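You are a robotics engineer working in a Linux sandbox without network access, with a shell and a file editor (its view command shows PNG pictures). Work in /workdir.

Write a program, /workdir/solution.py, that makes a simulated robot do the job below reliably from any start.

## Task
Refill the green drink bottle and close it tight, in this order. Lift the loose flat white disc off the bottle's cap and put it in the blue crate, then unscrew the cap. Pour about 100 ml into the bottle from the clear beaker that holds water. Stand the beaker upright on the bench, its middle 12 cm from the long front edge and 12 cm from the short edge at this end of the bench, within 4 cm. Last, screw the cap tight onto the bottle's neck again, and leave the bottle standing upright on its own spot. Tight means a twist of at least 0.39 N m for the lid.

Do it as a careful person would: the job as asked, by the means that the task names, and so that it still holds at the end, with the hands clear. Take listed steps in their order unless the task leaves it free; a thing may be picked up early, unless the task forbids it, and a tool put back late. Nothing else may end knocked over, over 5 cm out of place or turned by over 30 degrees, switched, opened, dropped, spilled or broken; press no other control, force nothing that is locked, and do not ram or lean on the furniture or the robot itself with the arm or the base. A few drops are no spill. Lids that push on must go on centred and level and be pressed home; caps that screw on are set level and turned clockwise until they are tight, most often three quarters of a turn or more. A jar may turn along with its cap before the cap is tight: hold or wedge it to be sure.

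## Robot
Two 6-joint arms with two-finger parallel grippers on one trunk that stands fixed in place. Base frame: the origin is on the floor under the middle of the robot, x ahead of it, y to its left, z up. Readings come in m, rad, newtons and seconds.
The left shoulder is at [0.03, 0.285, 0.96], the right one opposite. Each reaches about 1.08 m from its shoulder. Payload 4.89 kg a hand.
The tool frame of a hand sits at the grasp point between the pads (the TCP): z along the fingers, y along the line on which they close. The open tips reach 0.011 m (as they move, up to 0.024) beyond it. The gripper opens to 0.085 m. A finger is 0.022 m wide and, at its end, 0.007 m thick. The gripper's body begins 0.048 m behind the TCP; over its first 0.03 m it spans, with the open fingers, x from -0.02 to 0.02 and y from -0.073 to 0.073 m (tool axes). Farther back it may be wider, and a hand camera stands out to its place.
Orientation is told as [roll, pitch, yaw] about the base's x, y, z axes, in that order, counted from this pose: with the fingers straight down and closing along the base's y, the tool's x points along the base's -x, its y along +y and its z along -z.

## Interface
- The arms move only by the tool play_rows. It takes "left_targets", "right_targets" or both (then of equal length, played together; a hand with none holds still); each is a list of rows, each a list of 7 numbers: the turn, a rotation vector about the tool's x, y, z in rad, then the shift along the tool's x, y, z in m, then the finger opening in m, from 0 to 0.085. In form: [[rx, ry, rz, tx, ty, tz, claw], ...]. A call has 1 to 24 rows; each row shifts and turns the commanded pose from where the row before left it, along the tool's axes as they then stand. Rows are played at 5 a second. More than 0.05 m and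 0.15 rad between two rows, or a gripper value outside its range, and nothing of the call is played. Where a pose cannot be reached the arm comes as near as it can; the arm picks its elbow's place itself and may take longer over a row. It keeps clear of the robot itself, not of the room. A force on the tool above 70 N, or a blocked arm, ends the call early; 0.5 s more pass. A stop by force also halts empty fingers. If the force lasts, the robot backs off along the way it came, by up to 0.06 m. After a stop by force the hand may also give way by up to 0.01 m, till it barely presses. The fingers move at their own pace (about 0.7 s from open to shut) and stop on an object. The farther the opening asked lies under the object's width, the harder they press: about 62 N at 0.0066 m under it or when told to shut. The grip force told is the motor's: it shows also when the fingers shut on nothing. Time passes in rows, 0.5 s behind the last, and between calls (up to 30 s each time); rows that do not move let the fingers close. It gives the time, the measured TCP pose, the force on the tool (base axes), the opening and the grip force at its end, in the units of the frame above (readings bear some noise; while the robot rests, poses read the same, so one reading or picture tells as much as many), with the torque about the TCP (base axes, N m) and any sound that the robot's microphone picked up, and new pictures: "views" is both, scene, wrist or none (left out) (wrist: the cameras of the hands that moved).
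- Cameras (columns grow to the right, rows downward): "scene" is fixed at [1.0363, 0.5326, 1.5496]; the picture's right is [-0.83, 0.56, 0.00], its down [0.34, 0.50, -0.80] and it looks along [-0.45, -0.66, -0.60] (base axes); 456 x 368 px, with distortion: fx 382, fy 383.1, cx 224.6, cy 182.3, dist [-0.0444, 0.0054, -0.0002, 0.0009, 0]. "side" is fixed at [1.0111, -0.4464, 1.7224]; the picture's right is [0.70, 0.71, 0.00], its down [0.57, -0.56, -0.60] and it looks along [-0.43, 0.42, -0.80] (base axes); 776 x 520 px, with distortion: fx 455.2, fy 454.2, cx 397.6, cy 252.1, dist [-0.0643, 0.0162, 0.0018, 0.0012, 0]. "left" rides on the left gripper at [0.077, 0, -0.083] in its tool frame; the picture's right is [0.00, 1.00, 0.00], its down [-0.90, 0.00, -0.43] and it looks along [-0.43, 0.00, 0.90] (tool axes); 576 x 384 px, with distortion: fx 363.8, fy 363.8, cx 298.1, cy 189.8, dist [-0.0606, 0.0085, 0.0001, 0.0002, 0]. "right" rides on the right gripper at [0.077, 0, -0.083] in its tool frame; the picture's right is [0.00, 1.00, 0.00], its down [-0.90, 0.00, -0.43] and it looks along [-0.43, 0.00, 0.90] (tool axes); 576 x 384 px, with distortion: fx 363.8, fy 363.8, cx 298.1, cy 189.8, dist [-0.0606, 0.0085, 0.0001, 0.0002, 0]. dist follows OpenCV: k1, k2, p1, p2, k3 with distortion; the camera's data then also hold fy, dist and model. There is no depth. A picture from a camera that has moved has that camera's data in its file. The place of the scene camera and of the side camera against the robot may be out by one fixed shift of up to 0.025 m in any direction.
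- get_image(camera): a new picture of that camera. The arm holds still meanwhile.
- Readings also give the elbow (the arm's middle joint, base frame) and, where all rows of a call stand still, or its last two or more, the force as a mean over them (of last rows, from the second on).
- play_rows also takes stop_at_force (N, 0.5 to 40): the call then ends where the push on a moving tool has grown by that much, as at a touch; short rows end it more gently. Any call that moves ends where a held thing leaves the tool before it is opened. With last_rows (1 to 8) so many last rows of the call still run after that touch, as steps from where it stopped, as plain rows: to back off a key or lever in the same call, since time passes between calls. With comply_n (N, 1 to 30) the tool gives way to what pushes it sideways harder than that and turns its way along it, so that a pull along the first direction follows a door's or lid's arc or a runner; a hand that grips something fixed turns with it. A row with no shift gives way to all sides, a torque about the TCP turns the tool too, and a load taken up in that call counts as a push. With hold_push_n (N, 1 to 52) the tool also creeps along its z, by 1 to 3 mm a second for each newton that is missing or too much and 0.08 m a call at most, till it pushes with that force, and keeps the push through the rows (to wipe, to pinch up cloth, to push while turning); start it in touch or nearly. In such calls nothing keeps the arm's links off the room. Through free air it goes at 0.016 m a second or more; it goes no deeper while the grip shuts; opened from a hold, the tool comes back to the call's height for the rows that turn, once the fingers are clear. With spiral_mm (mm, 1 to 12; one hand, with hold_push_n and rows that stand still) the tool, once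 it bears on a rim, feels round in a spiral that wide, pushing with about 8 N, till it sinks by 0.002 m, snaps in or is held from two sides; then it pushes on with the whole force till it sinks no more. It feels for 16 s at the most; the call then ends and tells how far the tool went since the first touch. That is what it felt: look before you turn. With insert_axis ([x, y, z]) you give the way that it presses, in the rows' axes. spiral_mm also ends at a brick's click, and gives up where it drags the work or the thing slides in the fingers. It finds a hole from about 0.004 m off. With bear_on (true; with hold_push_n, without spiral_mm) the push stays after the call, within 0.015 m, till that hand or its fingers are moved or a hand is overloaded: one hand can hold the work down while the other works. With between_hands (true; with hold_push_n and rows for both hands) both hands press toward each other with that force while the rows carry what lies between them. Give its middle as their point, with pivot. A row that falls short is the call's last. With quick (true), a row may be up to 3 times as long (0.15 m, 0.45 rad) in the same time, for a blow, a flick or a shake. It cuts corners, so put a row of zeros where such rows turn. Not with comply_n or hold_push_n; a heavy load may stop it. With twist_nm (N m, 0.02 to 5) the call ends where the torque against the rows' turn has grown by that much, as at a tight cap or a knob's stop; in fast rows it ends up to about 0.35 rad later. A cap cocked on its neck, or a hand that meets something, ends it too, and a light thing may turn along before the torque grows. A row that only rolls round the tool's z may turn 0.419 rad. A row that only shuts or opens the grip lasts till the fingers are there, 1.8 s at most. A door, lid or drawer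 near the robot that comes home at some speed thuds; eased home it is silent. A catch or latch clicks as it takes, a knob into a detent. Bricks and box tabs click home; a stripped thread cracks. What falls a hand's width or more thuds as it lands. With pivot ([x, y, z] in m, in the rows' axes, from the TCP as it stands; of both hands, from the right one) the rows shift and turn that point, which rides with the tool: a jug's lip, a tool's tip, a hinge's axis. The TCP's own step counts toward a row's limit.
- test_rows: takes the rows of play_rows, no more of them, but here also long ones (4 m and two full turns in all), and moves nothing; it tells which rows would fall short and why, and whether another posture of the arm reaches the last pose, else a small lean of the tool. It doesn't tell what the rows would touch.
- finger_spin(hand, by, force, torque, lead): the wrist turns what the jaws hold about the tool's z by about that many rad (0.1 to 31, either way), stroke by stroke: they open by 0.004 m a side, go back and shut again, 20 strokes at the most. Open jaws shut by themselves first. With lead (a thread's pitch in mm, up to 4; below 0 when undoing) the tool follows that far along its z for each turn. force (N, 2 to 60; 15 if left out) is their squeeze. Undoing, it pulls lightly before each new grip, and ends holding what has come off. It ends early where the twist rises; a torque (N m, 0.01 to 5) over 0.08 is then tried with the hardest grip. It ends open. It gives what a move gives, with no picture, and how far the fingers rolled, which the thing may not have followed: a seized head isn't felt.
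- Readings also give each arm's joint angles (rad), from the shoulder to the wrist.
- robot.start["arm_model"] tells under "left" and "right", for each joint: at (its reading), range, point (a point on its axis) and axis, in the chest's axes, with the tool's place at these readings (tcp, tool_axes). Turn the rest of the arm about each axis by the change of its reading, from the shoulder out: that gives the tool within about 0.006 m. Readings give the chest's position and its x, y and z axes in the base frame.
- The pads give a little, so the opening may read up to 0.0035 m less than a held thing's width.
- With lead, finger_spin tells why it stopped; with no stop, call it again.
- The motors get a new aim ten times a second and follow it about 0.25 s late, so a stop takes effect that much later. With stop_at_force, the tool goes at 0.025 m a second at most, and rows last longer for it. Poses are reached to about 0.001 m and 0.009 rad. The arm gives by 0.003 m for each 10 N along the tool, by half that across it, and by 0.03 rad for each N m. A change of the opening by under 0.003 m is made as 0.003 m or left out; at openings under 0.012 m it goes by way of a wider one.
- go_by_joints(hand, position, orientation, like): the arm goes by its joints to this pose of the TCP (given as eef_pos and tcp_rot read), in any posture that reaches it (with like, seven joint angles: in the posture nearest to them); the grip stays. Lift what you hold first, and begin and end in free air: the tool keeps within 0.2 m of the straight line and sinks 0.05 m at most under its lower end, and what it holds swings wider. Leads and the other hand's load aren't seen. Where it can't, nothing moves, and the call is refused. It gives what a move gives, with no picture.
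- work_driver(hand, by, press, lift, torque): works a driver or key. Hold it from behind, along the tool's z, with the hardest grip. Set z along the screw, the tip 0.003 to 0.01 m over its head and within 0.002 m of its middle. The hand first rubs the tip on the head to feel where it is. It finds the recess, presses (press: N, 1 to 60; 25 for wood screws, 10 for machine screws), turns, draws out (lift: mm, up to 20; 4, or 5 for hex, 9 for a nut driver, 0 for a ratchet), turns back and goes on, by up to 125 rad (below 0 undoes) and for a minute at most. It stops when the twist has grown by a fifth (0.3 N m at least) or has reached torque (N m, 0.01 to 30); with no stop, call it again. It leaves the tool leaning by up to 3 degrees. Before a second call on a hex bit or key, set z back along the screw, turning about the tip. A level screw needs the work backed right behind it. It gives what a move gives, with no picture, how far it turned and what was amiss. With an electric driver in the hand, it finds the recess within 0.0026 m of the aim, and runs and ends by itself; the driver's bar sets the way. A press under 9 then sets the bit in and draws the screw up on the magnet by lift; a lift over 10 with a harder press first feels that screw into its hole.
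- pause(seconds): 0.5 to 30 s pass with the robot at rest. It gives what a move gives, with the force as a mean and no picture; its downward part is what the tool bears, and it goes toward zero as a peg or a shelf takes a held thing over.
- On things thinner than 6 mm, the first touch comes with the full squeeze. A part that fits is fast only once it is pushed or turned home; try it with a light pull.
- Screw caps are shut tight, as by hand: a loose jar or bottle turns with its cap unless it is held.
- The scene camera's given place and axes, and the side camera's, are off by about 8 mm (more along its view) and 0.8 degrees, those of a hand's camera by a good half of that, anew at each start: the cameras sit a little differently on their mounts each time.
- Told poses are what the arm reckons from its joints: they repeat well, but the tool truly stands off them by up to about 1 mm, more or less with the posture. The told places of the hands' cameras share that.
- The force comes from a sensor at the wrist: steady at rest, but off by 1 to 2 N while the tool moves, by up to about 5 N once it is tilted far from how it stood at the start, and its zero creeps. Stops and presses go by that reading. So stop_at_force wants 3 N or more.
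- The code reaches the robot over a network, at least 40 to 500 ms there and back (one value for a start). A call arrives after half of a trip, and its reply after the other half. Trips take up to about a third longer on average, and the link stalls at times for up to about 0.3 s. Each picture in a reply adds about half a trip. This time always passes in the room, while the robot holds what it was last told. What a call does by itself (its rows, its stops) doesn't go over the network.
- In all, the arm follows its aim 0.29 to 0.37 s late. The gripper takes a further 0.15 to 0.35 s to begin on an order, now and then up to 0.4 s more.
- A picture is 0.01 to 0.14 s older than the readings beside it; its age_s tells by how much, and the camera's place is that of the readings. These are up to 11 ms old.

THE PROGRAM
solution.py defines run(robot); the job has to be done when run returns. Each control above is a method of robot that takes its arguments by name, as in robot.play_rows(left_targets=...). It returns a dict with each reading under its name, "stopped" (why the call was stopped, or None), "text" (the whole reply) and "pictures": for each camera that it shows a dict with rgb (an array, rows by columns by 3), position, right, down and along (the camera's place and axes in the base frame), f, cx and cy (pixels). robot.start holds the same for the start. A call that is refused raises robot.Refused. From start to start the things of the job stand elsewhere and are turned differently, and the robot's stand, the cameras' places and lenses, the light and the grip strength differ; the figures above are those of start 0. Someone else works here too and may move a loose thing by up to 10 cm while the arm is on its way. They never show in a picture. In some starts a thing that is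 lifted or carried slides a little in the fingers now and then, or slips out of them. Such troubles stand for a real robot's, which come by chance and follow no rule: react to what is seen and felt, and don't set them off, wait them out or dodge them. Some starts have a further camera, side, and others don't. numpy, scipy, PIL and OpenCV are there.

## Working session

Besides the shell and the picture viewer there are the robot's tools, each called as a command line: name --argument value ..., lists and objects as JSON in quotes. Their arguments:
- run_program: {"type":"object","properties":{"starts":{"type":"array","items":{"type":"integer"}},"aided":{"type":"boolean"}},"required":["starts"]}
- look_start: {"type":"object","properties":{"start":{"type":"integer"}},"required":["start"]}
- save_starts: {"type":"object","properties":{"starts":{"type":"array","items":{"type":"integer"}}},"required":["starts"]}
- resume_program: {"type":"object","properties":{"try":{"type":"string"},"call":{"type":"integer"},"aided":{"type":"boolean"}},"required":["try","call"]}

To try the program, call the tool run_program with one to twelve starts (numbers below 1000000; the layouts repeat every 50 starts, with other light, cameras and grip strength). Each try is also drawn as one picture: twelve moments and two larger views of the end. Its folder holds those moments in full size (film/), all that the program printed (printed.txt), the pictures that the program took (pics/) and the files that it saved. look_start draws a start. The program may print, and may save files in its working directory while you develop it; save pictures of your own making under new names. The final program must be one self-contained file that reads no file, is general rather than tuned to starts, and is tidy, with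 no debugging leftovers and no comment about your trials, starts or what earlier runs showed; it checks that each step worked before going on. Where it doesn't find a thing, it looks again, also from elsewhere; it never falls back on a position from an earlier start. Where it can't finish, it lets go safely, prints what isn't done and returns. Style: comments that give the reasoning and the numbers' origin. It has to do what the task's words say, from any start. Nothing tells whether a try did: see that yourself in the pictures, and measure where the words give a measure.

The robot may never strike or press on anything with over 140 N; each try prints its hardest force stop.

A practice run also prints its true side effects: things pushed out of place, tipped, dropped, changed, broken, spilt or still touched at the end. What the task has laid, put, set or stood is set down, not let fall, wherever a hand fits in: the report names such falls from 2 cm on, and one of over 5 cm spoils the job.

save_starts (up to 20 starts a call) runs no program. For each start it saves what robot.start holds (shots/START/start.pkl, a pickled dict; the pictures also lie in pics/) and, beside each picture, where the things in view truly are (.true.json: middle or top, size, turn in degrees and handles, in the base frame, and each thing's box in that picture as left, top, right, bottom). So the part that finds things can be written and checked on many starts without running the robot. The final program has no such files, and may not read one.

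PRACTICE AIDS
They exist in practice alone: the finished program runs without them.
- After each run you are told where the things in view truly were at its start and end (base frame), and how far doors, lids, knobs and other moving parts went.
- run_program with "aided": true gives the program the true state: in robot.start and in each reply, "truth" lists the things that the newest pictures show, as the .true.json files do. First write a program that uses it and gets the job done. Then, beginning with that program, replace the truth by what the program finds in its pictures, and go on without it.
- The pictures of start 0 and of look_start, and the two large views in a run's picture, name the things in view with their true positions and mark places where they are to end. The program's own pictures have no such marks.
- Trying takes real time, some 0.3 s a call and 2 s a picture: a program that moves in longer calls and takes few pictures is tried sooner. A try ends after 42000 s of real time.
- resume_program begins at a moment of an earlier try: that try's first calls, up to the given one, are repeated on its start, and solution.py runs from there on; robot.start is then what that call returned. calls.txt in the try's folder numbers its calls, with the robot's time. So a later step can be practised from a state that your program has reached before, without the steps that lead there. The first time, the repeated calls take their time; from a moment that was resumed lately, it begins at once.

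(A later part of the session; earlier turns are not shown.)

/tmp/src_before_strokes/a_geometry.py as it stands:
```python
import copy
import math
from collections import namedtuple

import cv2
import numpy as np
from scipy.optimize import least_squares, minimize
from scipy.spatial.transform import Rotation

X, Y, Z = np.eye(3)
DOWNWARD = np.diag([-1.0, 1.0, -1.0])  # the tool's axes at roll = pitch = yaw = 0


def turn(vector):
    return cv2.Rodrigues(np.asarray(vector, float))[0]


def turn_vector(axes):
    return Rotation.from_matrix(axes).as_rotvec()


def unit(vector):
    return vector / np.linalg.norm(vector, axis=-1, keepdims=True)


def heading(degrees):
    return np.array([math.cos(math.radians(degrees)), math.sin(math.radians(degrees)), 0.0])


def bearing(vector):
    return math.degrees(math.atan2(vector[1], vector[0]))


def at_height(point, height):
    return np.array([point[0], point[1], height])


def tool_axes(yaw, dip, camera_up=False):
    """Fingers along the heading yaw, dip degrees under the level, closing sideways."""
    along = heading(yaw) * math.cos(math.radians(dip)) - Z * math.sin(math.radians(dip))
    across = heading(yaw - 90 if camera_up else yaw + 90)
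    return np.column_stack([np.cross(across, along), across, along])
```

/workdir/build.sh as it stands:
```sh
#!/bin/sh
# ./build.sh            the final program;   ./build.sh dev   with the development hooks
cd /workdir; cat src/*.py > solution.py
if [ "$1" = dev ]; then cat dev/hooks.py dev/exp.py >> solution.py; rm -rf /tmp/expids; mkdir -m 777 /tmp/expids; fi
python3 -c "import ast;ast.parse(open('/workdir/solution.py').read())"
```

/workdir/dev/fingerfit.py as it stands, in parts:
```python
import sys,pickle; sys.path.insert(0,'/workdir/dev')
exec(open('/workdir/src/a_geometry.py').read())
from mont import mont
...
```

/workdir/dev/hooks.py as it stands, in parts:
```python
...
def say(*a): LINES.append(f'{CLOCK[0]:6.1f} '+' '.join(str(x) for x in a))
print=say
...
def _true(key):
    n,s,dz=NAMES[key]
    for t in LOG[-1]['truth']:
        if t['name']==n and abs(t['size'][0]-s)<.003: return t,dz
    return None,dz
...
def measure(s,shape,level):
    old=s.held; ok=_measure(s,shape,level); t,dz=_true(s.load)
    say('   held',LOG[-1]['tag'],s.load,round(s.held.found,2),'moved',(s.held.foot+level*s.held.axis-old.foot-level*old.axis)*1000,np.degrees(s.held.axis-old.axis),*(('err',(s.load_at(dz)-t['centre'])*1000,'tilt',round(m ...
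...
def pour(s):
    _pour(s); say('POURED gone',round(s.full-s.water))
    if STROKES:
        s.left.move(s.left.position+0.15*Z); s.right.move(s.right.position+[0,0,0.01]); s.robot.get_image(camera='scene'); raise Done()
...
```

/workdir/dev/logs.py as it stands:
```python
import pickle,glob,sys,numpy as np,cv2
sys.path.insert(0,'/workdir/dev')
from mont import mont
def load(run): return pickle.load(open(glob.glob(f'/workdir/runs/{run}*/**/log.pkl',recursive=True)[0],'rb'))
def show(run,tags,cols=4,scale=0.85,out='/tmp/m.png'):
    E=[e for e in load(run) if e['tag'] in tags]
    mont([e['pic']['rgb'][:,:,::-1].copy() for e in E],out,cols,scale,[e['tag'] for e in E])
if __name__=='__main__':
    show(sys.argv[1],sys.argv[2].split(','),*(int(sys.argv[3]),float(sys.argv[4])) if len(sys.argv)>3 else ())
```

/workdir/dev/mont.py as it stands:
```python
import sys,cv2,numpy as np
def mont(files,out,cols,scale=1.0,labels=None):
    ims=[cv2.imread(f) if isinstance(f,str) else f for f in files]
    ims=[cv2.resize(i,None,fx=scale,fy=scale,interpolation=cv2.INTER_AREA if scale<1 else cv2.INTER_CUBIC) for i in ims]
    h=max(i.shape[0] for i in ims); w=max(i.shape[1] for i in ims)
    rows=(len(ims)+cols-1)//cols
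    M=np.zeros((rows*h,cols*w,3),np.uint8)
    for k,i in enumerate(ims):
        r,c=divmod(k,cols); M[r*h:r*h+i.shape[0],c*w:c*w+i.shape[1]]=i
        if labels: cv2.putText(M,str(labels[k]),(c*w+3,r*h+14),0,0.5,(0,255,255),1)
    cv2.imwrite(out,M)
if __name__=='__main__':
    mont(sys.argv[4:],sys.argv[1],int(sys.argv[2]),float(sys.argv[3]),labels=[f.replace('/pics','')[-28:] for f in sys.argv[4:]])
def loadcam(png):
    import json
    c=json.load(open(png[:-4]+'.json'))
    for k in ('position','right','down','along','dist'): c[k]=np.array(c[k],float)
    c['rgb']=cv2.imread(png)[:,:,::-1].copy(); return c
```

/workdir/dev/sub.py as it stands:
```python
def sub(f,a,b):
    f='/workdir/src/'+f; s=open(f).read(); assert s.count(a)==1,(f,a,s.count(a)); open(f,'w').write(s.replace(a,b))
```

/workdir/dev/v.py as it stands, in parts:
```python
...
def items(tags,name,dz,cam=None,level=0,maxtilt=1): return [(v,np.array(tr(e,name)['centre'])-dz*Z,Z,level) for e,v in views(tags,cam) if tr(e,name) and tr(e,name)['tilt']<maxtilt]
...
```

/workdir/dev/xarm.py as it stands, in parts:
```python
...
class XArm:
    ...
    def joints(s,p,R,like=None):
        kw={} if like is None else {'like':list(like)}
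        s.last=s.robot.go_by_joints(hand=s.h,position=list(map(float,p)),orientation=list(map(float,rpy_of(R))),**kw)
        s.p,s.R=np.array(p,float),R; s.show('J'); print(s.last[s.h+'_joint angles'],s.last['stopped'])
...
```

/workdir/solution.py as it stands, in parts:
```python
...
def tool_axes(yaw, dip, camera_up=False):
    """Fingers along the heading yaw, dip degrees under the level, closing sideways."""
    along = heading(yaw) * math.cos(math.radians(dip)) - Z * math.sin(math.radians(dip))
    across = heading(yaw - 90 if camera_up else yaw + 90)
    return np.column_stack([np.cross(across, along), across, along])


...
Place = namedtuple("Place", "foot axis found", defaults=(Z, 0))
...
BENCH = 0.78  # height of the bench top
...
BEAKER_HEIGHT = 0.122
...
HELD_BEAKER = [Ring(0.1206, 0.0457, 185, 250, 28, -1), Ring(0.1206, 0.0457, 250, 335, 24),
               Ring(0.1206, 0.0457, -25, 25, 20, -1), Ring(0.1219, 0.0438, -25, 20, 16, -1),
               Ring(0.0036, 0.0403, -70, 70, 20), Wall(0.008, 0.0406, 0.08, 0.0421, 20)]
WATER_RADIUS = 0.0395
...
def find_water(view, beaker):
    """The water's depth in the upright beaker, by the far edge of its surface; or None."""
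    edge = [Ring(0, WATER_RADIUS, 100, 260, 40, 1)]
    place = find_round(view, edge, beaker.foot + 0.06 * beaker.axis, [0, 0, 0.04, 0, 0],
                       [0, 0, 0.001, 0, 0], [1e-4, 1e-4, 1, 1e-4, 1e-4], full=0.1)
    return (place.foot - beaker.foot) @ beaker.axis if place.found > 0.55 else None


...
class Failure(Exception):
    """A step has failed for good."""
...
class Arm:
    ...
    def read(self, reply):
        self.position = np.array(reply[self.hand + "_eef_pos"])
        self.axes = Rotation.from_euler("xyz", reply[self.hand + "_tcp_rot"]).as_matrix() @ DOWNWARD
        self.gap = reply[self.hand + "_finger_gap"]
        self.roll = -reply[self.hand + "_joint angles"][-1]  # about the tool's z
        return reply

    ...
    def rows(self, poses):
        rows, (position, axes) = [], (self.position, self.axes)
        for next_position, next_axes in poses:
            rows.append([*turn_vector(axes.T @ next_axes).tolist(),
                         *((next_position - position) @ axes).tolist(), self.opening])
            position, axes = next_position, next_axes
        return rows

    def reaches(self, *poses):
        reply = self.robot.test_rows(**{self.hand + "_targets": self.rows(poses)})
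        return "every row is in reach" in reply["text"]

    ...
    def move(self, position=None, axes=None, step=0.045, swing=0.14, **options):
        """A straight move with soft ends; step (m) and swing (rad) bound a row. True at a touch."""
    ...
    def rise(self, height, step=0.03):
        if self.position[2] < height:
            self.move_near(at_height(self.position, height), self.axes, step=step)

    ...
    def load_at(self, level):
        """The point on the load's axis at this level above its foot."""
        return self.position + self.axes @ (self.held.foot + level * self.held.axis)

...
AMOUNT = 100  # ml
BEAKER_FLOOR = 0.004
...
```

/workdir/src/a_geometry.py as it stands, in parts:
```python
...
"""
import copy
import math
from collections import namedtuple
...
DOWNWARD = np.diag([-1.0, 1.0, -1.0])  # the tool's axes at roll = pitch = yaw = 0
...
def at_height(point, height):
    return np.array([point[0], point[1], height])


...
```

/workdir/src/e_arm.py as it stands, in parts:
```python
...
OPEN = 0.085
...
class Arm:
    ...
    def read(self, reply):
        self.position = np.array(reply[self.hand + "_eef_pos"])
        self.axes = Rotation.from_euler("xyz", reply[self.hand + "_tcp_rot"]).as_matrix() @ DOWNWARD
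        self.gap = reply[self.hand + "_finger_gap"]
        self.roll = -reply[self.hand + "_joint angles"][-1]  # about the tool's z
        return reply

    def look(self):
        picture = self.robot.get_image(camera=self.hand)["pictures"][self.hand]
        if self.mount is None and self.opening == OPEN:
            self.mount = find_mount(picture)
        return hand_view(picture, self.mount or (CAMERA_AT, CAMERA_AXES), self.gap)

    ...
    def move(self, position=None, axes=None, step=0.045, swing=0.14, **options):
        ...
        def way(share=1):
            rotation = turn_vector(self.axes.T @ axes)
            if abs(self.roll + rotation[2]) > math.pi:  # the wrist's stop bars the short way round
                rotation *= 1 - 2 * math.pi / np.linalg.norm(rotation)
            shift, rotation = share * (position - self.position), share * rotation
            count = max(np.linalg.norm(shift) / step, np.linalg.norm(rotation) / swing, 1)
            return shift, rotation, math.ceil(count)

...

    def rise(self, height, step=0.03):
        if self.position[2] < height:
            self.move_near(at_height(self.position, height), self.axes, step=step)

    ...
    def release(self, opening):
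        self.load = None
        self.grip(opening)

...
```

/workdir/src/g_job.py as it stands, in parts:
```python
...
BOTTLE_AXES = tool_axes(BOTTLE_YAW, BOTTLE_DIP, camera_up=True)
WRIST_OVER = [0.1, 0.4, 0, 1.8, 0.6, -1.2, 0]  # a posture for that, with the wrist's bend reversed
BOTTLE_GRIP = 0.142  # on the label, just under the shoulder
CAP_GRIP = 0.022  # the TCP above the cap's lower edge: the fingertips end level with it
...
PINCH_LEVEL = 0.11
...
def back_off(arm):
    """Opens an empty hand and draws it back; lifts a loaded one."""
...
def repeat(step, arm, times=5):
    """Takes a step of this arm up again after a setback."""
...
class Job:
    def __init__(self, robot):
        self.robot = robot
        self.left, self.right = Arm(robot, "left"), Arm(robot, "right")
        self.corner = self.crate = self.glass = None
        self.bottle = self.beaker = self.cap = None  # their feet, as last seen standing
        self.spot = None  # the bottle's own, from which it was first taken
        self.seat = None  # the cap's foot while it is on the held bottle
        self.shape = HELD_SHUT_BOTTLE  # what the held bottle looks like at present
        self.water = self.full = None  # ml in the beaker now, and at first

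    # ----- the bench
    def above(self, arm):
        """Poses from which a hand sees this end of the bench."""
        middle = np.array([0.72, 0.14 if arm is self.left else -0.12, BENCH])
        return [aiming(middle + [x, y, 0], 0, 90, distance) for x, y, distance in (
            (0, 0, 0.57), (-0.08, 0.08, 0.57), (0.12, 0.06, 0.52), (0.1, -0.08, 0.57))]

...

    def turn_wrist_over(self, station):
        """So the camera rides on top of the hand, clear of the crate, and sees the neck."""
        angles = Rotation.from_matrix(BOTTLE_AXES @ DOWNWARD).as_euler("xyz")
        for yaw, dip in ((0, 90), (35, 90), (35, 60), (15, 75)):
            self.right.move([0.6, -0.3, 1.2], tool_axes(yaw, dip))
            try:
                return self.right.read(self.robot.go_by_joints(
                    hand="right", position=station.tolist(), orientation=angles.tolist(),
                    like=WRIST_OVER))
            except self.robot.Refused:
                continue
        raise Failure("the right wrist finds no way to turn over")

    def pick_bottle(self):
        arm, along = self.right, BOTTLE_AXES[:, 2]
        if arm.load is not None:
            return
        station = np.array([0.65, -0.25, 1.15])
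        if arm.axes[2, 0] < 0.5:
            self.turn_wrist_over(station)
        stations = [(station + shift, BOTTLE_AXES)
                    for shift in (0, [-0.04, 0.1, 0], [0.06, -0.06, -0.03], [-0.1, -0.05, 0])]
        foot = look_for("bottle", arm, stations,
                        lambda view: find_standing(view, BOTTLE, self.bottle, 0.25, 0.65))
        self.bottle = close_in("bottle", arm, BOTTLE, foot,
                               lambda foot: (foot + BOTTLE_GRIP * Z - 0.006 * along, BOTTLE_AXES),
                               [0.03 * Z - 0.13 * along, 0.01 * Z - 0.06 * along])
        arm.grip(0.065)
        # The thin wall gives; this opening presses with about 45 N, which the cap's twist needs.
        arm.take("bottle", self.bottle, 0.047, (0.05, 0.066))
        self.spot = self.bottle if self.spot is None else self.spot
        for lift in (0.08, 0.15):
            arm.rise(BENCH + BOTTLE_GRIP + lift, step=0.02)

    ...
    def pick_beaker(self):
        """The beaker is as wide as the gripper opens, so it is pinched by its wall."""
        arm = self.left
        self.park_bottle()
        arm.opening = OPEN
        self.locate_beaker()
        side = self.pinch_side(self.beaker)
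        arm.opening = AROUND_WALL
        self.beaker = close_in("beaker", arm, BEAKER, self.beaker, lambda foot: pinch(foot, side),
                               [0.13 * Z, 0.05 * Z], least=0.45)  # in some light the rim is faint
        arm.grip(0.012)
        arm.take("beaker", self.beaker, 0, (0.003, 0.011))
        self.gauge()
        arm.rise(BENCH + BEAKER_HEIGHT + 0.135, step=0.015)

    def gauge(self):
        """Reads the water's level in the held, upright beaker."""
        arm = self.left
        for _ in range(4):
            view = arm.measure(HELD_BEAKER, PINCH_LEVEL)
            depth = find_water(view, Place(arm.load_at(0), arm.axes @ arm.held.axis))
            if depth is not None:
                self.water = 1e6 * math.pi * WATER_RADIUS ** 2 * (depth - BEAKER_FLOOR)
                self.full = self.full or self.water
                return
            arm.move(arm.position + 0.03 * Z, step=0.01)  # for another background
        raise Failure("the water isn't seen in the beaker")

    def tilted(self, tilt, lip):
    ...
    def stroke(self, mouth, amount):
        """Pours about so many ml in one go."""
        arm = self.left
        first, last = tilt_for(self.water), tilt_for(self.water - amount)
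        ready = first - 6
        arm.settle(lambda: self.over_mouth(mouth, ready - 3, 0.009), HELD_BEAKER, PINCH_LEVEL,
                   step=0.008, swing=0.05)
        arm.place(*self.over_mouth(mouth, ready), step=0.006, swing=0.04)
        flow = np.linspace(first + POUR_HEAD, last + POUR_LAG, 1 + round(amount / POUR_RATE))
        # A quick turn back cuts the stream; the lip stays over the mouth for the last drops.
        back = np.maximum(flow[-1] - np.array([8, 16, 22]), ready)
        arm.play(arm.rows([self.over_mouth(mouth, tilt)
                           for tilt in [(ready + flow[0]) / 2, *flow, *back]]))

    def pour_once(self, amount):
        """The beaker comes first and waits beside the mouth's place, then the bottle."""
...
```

```bash
cd /workdir && ls runs | wc -l && grep -l -i "slipped out\|left the tool" runs/*/printed.txt runs/*/log.txt runs/*/calls.txt 2>/dev/null | cut -d/ -f2 | sort -u | while read r; do echo "== $r: $(grep -h -i 'slipped out\|left the tool' runs/$r/printed.txt runs/$r/log.txt 2>/dev/null | head -2 | cut -c1-150 | tr '\n' '|')"; done; ls runs/038*406*; cat runs/038*406*/calls.txt | tail -30; cat dev/v.py dev/plain.py dev/sub.py
```

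```text
151
== 017_start44:   STOP 138.8 stopped in row 7 (left hand): the held thing left the tool; the commanded pose is now the measured one [-0.2, -0.3, -0.5]|LOST stopped in row 7 (left hand): the held thing left the tool; the commanded pose is now the measured one|
== 018_start7:   STOP 255.1 stopped in row 4 (left hand): the held thing left the tool; the commanded pose is now the measured one [-1.9, 1.5, 3.5]|
== 018_start8:   STOP 144.9 stopped in row 8 (left hand): the held thing left the tool; the commanded pose is now the measured one [0.5, 0.1, -0.5]|
== 027_start35:  138.2 Trying again: the cap has slipped out of the fingers.| 138.2    lay_cap play_rows {} stopped in row 13 (left hand): the held thing left the tool; p [ 768.3  206.5 1079.9] F [-0.6, 0.1, 0.8] M -0.01 |
== 027_start41:  173.3 Trying again: the beaker has slipped out of the fingers.| 173.3    pour/pick_beaker play_rows {} stopped in row 8 (left hand): the held thing left the tool;  p [850.4 205.7 992.7] F [-0.6, 0.0, 0.7] M -0.05 |
== 036_start42:  144.9 Trying again: the cap has slipped out of the fingers.| 144.9 Trying again: the cap has slipped out of the fingers.|
== 038_start403: Trying again: the beaker has slipped out of the fingers.|
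== 038_start406: Trying again: the bottle has slipped out of the fingers.|
calls.txt
film
film.png
pics
printed.txt
solution.py
111 202.4 s play_rows
112 202.5 s test_rows
113 205.6 s play_rows
114 207.7 s play_rows
115 208.7 s play_rows
116 208.8 s get_image
117 210.4 s play_rows
118 210.5 s get_image
119 211.2 s get_image
120 212.0 s test_rows
121 214.7 s play_rows
122 217.5 s play_rows
123 220.2 s play_rows
124 220.3 s get_image
125 221.1 s test_rows
126 224.2 s play_rows
127 226.3 s play_rows
128 226.4 s get_image
129 228.0 s play_rows
130 230.2 s play_rows
131 231.8 s play_rows
132 233.3 s play_rows
133 235.0 s play_rows
134 235.1 s get_image
135 235.4 s test_rows
136 237.6 s play_rows
137 239.9 s play_rows
138 241.6 s play_rows
139 243.5 s play_rows
140 245.3 s play_rows
import sys,pickle,glob,os,time; sys.path.insert(0,'/workdir/dev')
for f in sorted(glob.glob('/workdir/src/[a-d]_*.py')): exec(compile(open(f).read(),f,'exec'))
from mont import mont
from logs import load
np.set_printoptions(precision=2,suppress=True,linewidth=200)
RUNS=['017_start19','017_start33','017_start44']+[f'018_start{k}' for k in (0,1,2,3,4,5,6,7,8,9,10,12)]
def loadrun(r):
    return pickle.load(open(glob.glob(f'/workdir/runs/{r}/**/log.pkl',recursive=True)[0],'rb'))
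_C={}
def run_data(r):
    if r not in _C:
        L=loadrun(r); f=f'/tmp/mount_{r}.pkl'
        if not os.path.exists(f): pickle.dump({e['cam']:find_mount(e['pic']) for e in L if e['tag']=='start' and e['cam'] in('left','right')},open(f,'wb'))
        _C[r]=L,pickle.load(open(f,'rb'))
    return _C[r]
SIZES={'plastic lid':0.074,'lid':0.038}
def tr(e,name):
    for t in e['truth']:
        if t['name']==name and abs(t['size'][0]-SIZES.get(name,t['size'][0]))<0.002: return t
def views(tags,cam=None,runs=None):
    for r in runs or RUNS:
        L,M=run_data(r)
        for e in L:
            if e['tag'] in tags.split(',') and e['cam'] in M and cam in (None,e['cam']):
                e['run']=r; yield e,hand_view(e['pic'],M[e['cam']],e['gap'])
def draw(v,edges=None,scale=2,crop=True,gamma=0.7,pad=25,rgb=None):
    im=cv2.resize((255*(np.clip(v.rgb,0,255)[:,:,::-1]/255.)**gamma).astype(np.uint8),None,fx=scale,fy=scale,interpolation=cv2.INTER_CUBIC)
    if edges is None: return im
    px=v.project(edges.points)
    for uv,ok in zip(px,v.shows(px)): cv2.circle(im,tuple(((uv+.5)*scale).astype(int)),1,(0,0,255) if ok else (255,0,0),-1)
    if crop:
        a=np.maximum((px.min(0)-pad)*scale,0).astype(int); b=((px.max(0)+pad)*scale).astype(int); im=im[a[1]:b[1],a[0]:b[0]]
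    return im
def ringmap(items,h0,h1,r1,px=0.00025,r0=0.0):
    H=np.arange(h1,h0,-px); Rr=np.arange(r0,r1,px); out=np.zeros((len(H),len(Rr),3))
    for v,o,ax in items:
        for c,arcs in enumerate([[(-40,40)],[(60,120),(-120,-60)],[(140,220)]]):
            e=round_edges([Ring(0,1,a,b,12//len(arcs)) for a,b in arcs],o,ax,v.position); sp=e.points-o
            P=o+H[:,None,None,None]*ax+Rr[None,:,None,None]*sp
            p,n=v.trace(Edges(P,e.tangents,None)); p=p.reshape(len(H),-1,2); n=n.reshape(len(H),-1,2)
            s=sum(sample(v.slopes(1)[k],p)*n[...,k,None] for k in (0,1))
            s=np.clip(np.sqrt((s**2).mean(-1))/0.06,0,1)*v.shows(p); out[:,:,c]+=s.reshape(len(H),len(Rr),-1).mean(-1)
    im=(255*np.clip(out/len(items),0,1)**1.5).astype(np.uint8)[:,:,::-1].copy(); im=cv2.resize(im,None,fx=2,fy=2)
    for h in np.arange(math.ceil(h0*100)/100,h1,0.01):
        y=int((h1-h)/px*2); im[y,::4]=255; cv2.putText(im,f'{h*1000:.0f}',(0,y-2),0,0.35,(255,255,255))
    for r in np.arange(0.01,r1,0.01): im[::4,max(0,int((r-r0)/px*2))]=255
    return im
def tune(shape,items,spread,rounds=4,prior=0.001,verbose=True):
    """items: (view, foot, axis); refines ring sizes with poses held near the truth"""
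    shape=list(shape); Q=[np.zeros(5) for _ in items]; S0=list(shape)
    def frame(ax):
        a=unit(np.cross(ax,[.3,.5,.1])); return np.column_stack([a,np.cross(ax,a),ax])
    def ed(sh,it,q):
        v,o,ax=it[:3]; F=frame(ax); lv=it[3] if len(it)>3 else 0; a=unit(ax+F[:,:2]@q[3:]); return round_edges(sh,o+lv*ax+F@q[:3]-lv*a,a,v.position)
    def upd(p,d): return p._replace(height=p.height+d[0],radius=p.radius+d[1]) if isinstance(p,Ring) else p._replace(low_radius=p.low_radius+d[0],high_radius=p.high_radius+d[1])
    D=np.zeros((len(shape),2))
    for k,it in enumerate(items):
        F=frame(it[2]); P=find_round(it[0],shape,it[1]+it[3]*it[2],[.002]*3+[.0]*2,[.001]*3+[.015]*2,spread,F,it[3]); Q[k]=np.r_[F.T@(P.foot+it[3]*(P.axis-it[2])-it[1]),(F.T@P.axis)[:2]]
    for rd in range(rounds):
        Q=[fit(lambda q:(it[0],ed(shape,it,q)),q,spread,(3,2) if rd==0 else (2,))[0] for it,q in zip(items,Q)]
        M=[nearest_edges(it[0],ed(shape,it,q),4 if rd==0 else 2) for it,q in zip(items,Q)]
        Qc=np.array(Q)-np.median(Q,0); k=0; rep=[]
        for j,p in enumerate(S0):
            n=p.count*(1 if isinstance(p,Ring) else 2); sl=slice(k,k+n); k+=n
            def r(d,QQ=Qc): return np.array([((it[0].project(ed([upd(p,d)],it,q).points)-m[0][sl])*m[1][sl]).sum(1) for it,q,m in zip(items,QQ,M)])
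            W=np.array([m[2][sl] for m in M]); sh=np.array([it[0].shows(m[0][sl]) for it,m in zip(items,M)])
            if rd<rounds-1: D[j]=least_squares(lambda d:np.r_[(r(d)*W).ravel()/.4/math.sqrt(len(items)),d/prior],D[j],loss='soft_l1',x_scale=1e-3).x; shape[j]=upd(p,D[j])
            else:
                R=r(D[j],Q); hit=(abs(R)<1)&(W>.2); per=hit.sum(1)/np.maximum(sh.sum(1),1)
                print('  ',type(p).__name__,np.round([x*1000 for x in shape[j][:2 if isinstance(p,Ring) else 4]],1),shape[j][2 if isinstance(p,Ring) else 4:],'shown %.2f hit %.2f (min %.2f) w %.2f'%(sh.mean(),hit.sum()/max(sh.sum(),1),per.min(),W.sum()/max(sh.sum(),1)),''.join(str(min(9,int(10*x))) for x in hit.mean(0)))
        if rd<rounds-1: Q=list(Qc)
    print('  pose sd',np.std(Q,0)*1000,'max',np.abs(Q).max(0)*1000)
    return [draw(it[0],ed(shape,it,q)) for it,q in zip(items,Q)]
def items(tags,name,dz,cam=None,level=0,maxtilt=1): return [(v,np.array(tr(e,name)['centre'])-dz*Z,Z,level) for e,v in views(tags,cam) if tr(e,name) and tr(e,name)['tilt']<maxtilt]
def shots(cam,n=50):
    import json
    for s in range(n):
        st=pickle.load(open(f'/workdir/shots/{s}/start.pkl','rb')); p=st['pictures'][cam]; T=[]
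        for f in glob.glob(f'/workdir/shots/{s}/**/*.true.json',recursive=True):
            j=json.load(open(f)); T+=j['things'] if isinstance(j,dict) else j
        yield dict(truth=T,run=s),hand_view(p,find_mount(p),0.085)
# pictures of a run without hooks
import json
def pic(run,name):
    p=json.load(open(f'/workdir/runs/{run}/pics/{name}.json')); p['rgb']=cv2.imread(f'/workdir/runs/{run}/pics/{name}.png')[:,:,::-1].copy(); return p
_M={}
def pview(run,name,gap):
    h=name.split('_')[1]
    if (run,h) not in _M: _M[run,h]=find_mount(pic(run,'000_'+h))
    return hand_view(pic(run,name),_M[run,h],gap)
def sub(f,a,b):
    f='/workdir/src/'+f; s=open(f).read(); assert s.count(a)==1,(f,a,s.count(a)); open(f,'w').write(s.replace(a,b))
```

View /workdir/runs/038_start406/film.png

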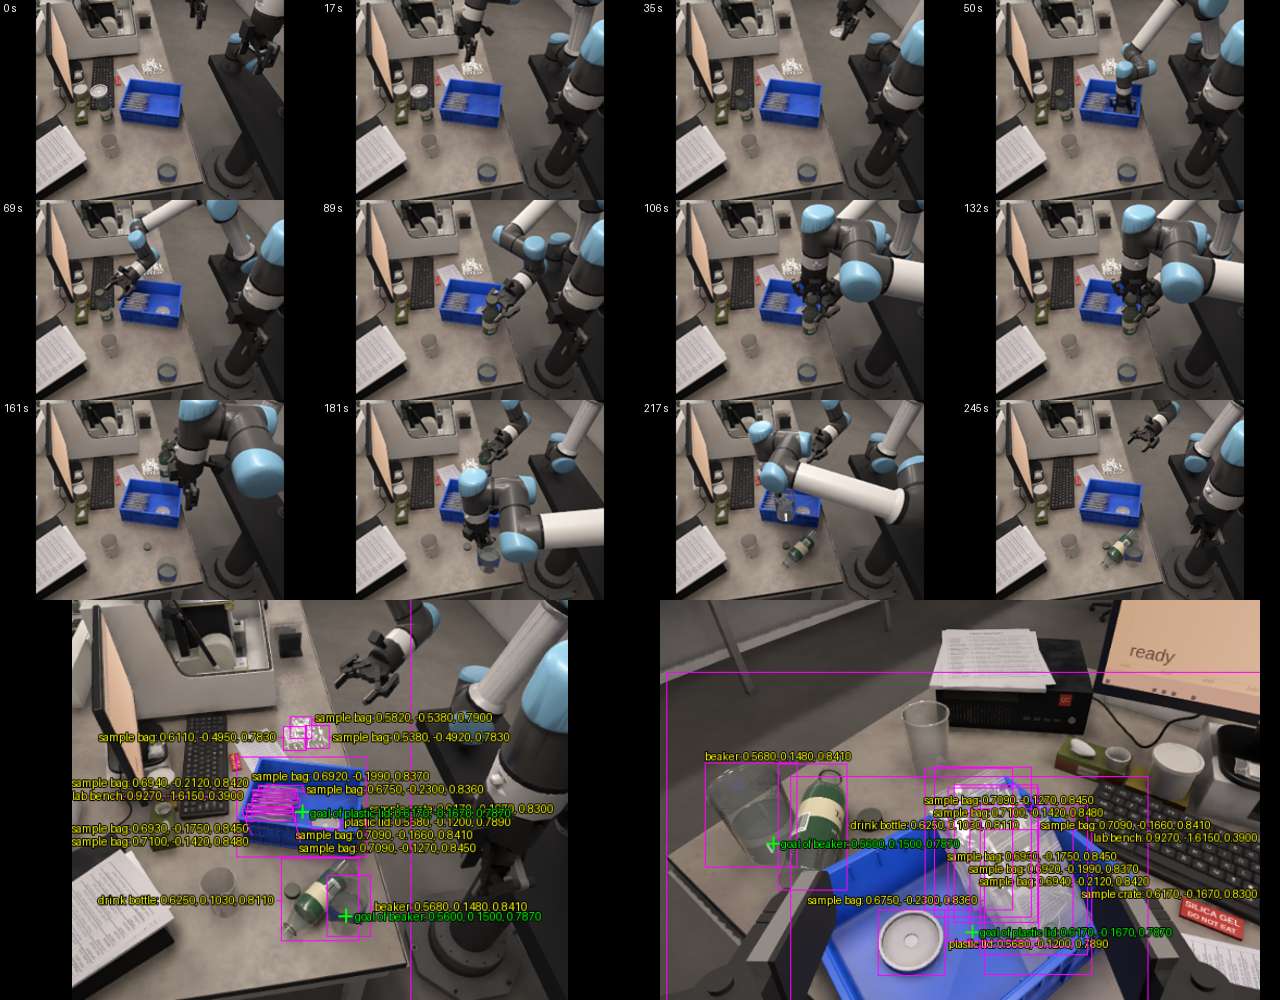

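```bash
cd /workdir && cat runs/038_start406/printed.txt; sed -n 88,112p runs/038_start406/calls.txt | tr '\n' ';'; ls runs/038_start406/pics | grep png | tail -12 | tr '\n' ' '; ls runs/038_start406/film
```

```text
Trying again: the bottle has slipped out of the fingers.
Stopped: the bottle has been lost on the way.
Not done: pour the water; stand the beaker at its goal; screw the cap tight; stand the bottle on its spot.
88 163.7 s play_rows;89 163.9 s get_image;90 164.6 s test_rows;91 167.3 s play_rows;92 167.5 s get_image;93 169.4 s play_rows;94 169.5 s get_image;95 170.6 s play_rows;96 173.9 s play_rows;97 175.5 s play_rows;98 177.0 s play_rows;99 177.1 s get_image;100 177.9 s test_rows;101 181.0 s play_rows;102 184.2 s play_rows;103 186.9 s play_rows;104 187.8 s play_rows;105 187.9 s get_image;106 189.9 s play_rows;107 190.0 s get_image;108 194.0 s play_rows;109 196.9 s play_rows;110 199.0 s play_rows;111 202.4 s play_rows;112 202.5 s test_rows;112_left.png 115_left.png 117_left.png 123_left.png 130_left.png 132_left.png 143_left.png 145_left.png 146_left.png 152_left.png 156_left.png 163_left.png 00_0s.png
01_17s.png
02_35s.png
03_50s.png
04_69s.png
05_89s.png
06_106s.png
07_132s.png
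08_161s.png
09_181s.png
10_217s.png
11_245s.png
```

```bash
cd /workdir && cp solution.py dev/solution_038.py && python3 - <<'E'
exec(open('dev/sub.py').read())
sub('g_job.py','''        self.water = self.full = None  # ml in the beaker now, and at first
''','''        self.water = None  # ml in the beaker
        self.poured = 0  # ml that have left it over the bottle's mouth
''')
sub('g_job.py','''        self.gauge()
        arm.rise(BENCH + BEAKER_HEIGHT + 0.135, step=0.015)

    def gauge(self):
        """Reads the water's level in the held, upright beaker."""
        arm = self.left
        for _ in range(4):
            view = arm.measure(HELD_BEAKER, PINCH_LEVEL)
            depth = find_water(view, Place(arm.load_at(0), arm.axes @ arm.held.axis))
            if depth is not None:
                self.water = 1e6 * math.pi * WATER_RADIUS ** 2 * (depth - BEAKER_FLOOR)
                self.full = self.full or self.water
                return
            arm.move(arm.position + 0.03 * Z, step=0.01)  # for another background
        raise Failure("the water isn't seen in the beaker")
''','''        missing = self.gauge()
        if missing > 15:  # 3 mm of the level, more than a reading is off by
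            print(f"Not as asked: about {missing:.0f} ml have been spilt.")
        arm.rise(BENCH + BEAKER_HEIGHT + 0.135, step=0.015)

    def gauge(self):
        """Reads the water's level in the held, upright beaker; gives the ml by which it is lower
        than expected."""
        arm, expected = self.left, self.water
        for _ in range(4):
            view = arm.measure(HELD_BEAKER, PINCH_LEVEL)
            depth = find_water(view, Place(arm.load_at(0), arm.axes @ arm.held.axis))
            if depth is not None:
                self.water = 1e6 * math.pi * WATER_RADIUS ** 2 * (depth - BEAKER_FLOOR)
                return 0 if expected is None else expected - self.water
            arm.move(arm.position + 0.03 * Z, step=0.01)  # for another background
        if not self.poured:
            raise Failure("the water isn't seen in the beaker")
        print("The water's level isn't seen, so the amount poured is known from the tilt alone.")
        return 0
''')
sub('g_job.py','''        back = np.maximum(flow[-1] - np.array([8, 16, 22]), ready)
''','''        back = np.maximum(flow[-1] - np.array([8, 16, 22]), ready)
        self.water, self.poured = self.water - amount, self.poured + amount
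''')
sub('g_job.py','''                self.gauge()
            gone = self.full - self.water
            if gone > 1.25 * AMOUNT:
                print(f"Not as asked: {gone:.0f} ml have left the beaker.")
            if gone > 0.75 * AMOUNT:
                return
            self.pour_once(AMOUNT - gone)
''','''                self.poured += self.gauge()
            if self.poured > 1.25 * AMOUNT:
                print(f"Not as asked: {self.poured:.0f} ml have been poured.")
            if self.poured > 0.75 * AMOUNT:
                return
            self.pour_once(AMOUNT - self.poured)
''')
E
sed -i "s/say('POURED gone',round(s.full-s.water))/say('POURED',round(s.poured))/" dev/hooks.py
cat > dev/exp.py <<'E'
EXP=[]
def _run(robot):
    job=Job(robot); arm=job.right
    job.turn_wrist_over(np.array([0.65,-0.25,1.15]))
    say('joints',robot.pause(seconds=0.5)['right_joint angles'])
    for y in (0.22,0.1,-0.05,-0.3):
        line=''
        for x in (0.5,0.6,0.7,0.8,0.9):
            for yaw in (35,125,200,-55):
                ax=tool_axes(yaw,108,True); mid=tool_axes(35,90,True)
                ok=arm.reaches(([0.6,-0.1,1.1],mid),(np.array([x,y,0.97]),ax),(np.array([x,y,0.82]),ax))
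                line+='#' if ok else '.'
            line+=' '
        say('y',y,line)
    say(robot.test_rows(right_targets=arm.rows([([0.6,-0.1,1.1],tool_axes(35,90,True)),(np.array([0.7,0.1,0.82]),tool_axes(35,108,True))]))['text'][:600].replace('\n',' | '))
E
sed -i 's/ok=arm.reaches((\[0.6,-0.1,1.1\],mid)/ok=arm.reaches((np.array([0.6,-0.1,1.1]),mid)/; s/arm.rows(\[(\[0.6,-0.1,1.1\]/arm.rows([(np.array([0.6,-0.1,1.1])/' dev/exp.py
./build.sh dev
```

```text
(no output)
```

run_program --starts '[6]' --aided true

```text
start 6: the program ran to its end; ended at 42 s after 84 calls; force stops 0; side effects: none; picture: runs/039_start6/film.png
truly, at the start (base frame, m): plastic lid middle [0.86, -0.115, 1.014], turned -90.0 degrees; sample crate middle [0.617, -0.167, 0.83], turned -108.0 degrees; drink bottle middle [0.86, -0.115, 0.892], turned -35.0 degrees; beaker middle [0.609, 0.223, 0.841], turned 116.0 degrees; lab bench middle [0.927, -1.615, 0.39], turned -90.0 degrees; sample bag middle [0.675, -0.23, 0.836], turned -18.0 degrees; sample bag middle [0.694, -0.212, 0.842], turned -18.0 degrees; sample bag middle [0.693, -0.175, 0.845], turned -18.0 degrees; sample bag middle [0.692, -0.199, 0.837], turned -18.0 degrees; sample bag middle [0.71, -0.142, 0.848], turned -18.0 degrees; sample bag middle [0.709, -0.166, 0.841], turned -18.0 degrees; sample bag middle [0.709, -0.127, 0.845], turned -18.0 degrees
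truly, at the end (base frame, m): plastic lid middle [0.86, -0.115, 1.014], turned -90.0 degrees; sample crate middle [0.617, -0.167, 0.83], turned -108.0 degrees; drink bottle middle [0.86, -0.115, 0.892], turned -35.0 degrees; beaker middle [0.609, 0.223, 0.841], turned 116.0 degrees; lab bench middle [0.927, -1.615, 0.39], turned -90.0 degrees; sample bag middle [0.694, -0.212, 0.842], turned -18.0 degrees; sample bag middle [0.675, -0.23, 0.836], turned -18.0 degrees; sample bag middle [0.693, -0.175, 0.845], turned -18.0 degrees; sample bag middle [0.692, -0.199, 0.837], turned -18.0 degrees; sample bag middle [0.709, -0.166, 0.841], turned -18.0 degrees; sample bag middle [0.71, -0.142, 0.848], turned -18.0 degrees; sample bag middle [0.709, -0.127, 0.845], turned -18.0 degrees; silica gel packet middle [0.804, -0.412, 0.783], turned -84.0 degrees; test order form middle [0.724, -0.46, 0.78], its own corners [[0.693, -0.564, 0.78], [0.812, -0.523, 0.78], [0.754, -0.357, 0.78], [0.636, -0.397, 0.78]], 100% lying open; sample bag middle [0.611, -0.495, 0.783], turned 2.0 degrees; monitor middle [1.084, -0.376, 1.035], turned -90.0 degrees
   7.6 joints [-0.246, 0.094, 0.0, 1.655, -0.286, -0.764, -0.346]
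   7.6 y 0.22 .... .... .... .... .... 
   7.6 y 0.1 .... .... .... .... .... 
   7.6 y -0.05 .... .... .... .... .... 
   7.6 y -0.3 .... .... .... .... .... 
   7.6 right hand would fall short: row 1, 2 (row 1: joint 4 at its end (1 is at the shoulder); short by 0.07 m and 0.541 rad; another posture of the arm reaches the last pose)
```

```bash
cd /workdir && python3 - <<'E'
exec(open('dev/sub.py').read())
sub('e_arm.py','''        self.roll = -reply[self.hand + "_joint angles"][-1]  # about the tool's z
''','''        self.joints = reply[self.hand + "_joint angles"]
''')
sub('e_arm.py','''            if abs(self.roll + rotation[2]) > math.pi:  # the wrist's stop bars the short way round
''','''            if abs(rotation[2] - self.joints[-1]) > math.pi:  # the wrist's stop bars the short way
''')
sub('e_arm.py','''    def rise(self, height, step=0.03):
''','''    def change_posture(self, starts, ends, like):
        """Swings by the joints into the posture like these angles, between the first of the
        poses for which there is such a way."""
        for start, (position, axes) in itertools.product(starts, ends):
            self.move(*start)
            angles = Rotation.from_matrix(axes @ DOWNWARD).as_euler("xyz")
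            with contextlib.suppress(self.robot.Refused):
                return self.read(self.robot.go_by_joints(
                    hand=self.hand, position=position.tolist(), orientation=angles.tolist(),
                    like=like))
        raise Failure(f"the {self.hand} wrist finds no way to turn over")

    def rise(self, height, step=0.03):
''')
sub('a_geometry.py','import copy\n','import contextlib\nimport copy\nimport itertools\n')
sub('g_job.py','''WRIST_OVER = [0.1, 0.4, 0, 1.8, 0.6, -1.2, 0]  # a posture for that, with the wrist's bend reversed
''','''# For that the right wrist's bend is reversed, so that the camera rides on top of the hand, clear
# of the crate, and sees the neck. The two postures, and poses in free air at which to change them:
WRIST_OVER, WRIST_DOWN = [0.1, 0.4, 0, 1.8, 0.6, -1.2, 0], [0.1, 0, 0, 1.5, 1.3, 1.6, 0]
OVER_POSE = np.array([0.65, -0.25, 1.15]), BOTTLE_AXES
DOWN_POSES = [(np.array([0.6, -0.3, 1.2]), tool_axes(yaw, dip))
              for yaw, dip in ((0, 90), (35, 90), (35, 60), (15, 75))]
''')
s=open('src/g_job.py').read()
a=s.index('    def turn_wrist_over'); b=s.index('    def pick_bottle')
s=s[:a]+s[b:]; open('src/g_job.py','w').write(s)
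sub('g_job.py','''        station = np.array([0.65, -0.25, 1.15])
        if arm.axes[2, 0] < 0.5:
            self.turn_wrist_over(station)
        stations = [(station + shift, BOTTLE_AXES)
''','''        if arm.axes[2, 0] < 0.5:
            arm.change_posture(DOWN_POSES, [OVER_POSE], WRIST_OVER)
        stations = [(OVER_POSE[0] + shift, BOTTLE_AXES)
''')
E
cat > dev/exp.py <<'E'
EXP=[dict(AT=(0.58,0.10,1.07)),dict(AT=(0.55,0.03,1.07)),dict(AT=(0.8,-0.08,1.07)),dict(AT=(0.6,-0.16,1.08)),dict(AT=(0.62,0.12,1.07)),dict(AT=(0.76,0.0,1.05))]
def _run(robot):
    job=Job(robot); arm=job.right
    repeat(job.survey,job.left); repeat(job.disc_to_crate,arm); repeat(job.pick_bottle,arm)
    arm.move(AT,tool_axes(35,18+4,True)); arm.release(OPEN); back_off(arm)
    arm.change_posture([OVER_POSE],DOWN_POSES,WRIST_DOWN); say('joints',arm.joints)
    for p in job.above(arm):
        arm.move(*p); arm.look()
    t,_=_true('bottle'); say('TRUE',{k:v for k,v in t.items() if k not in('box',)} if t else None)
    if t:
        for yaw in (0,90):
            arm.move(at_height(t['centre'],1.02),tool_axes(yaw,90)); arm.look()
E
rm -rf /tmp/expids; mkdir /tmp/expids; ./build.sh dev
```

```text
(no output)
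```

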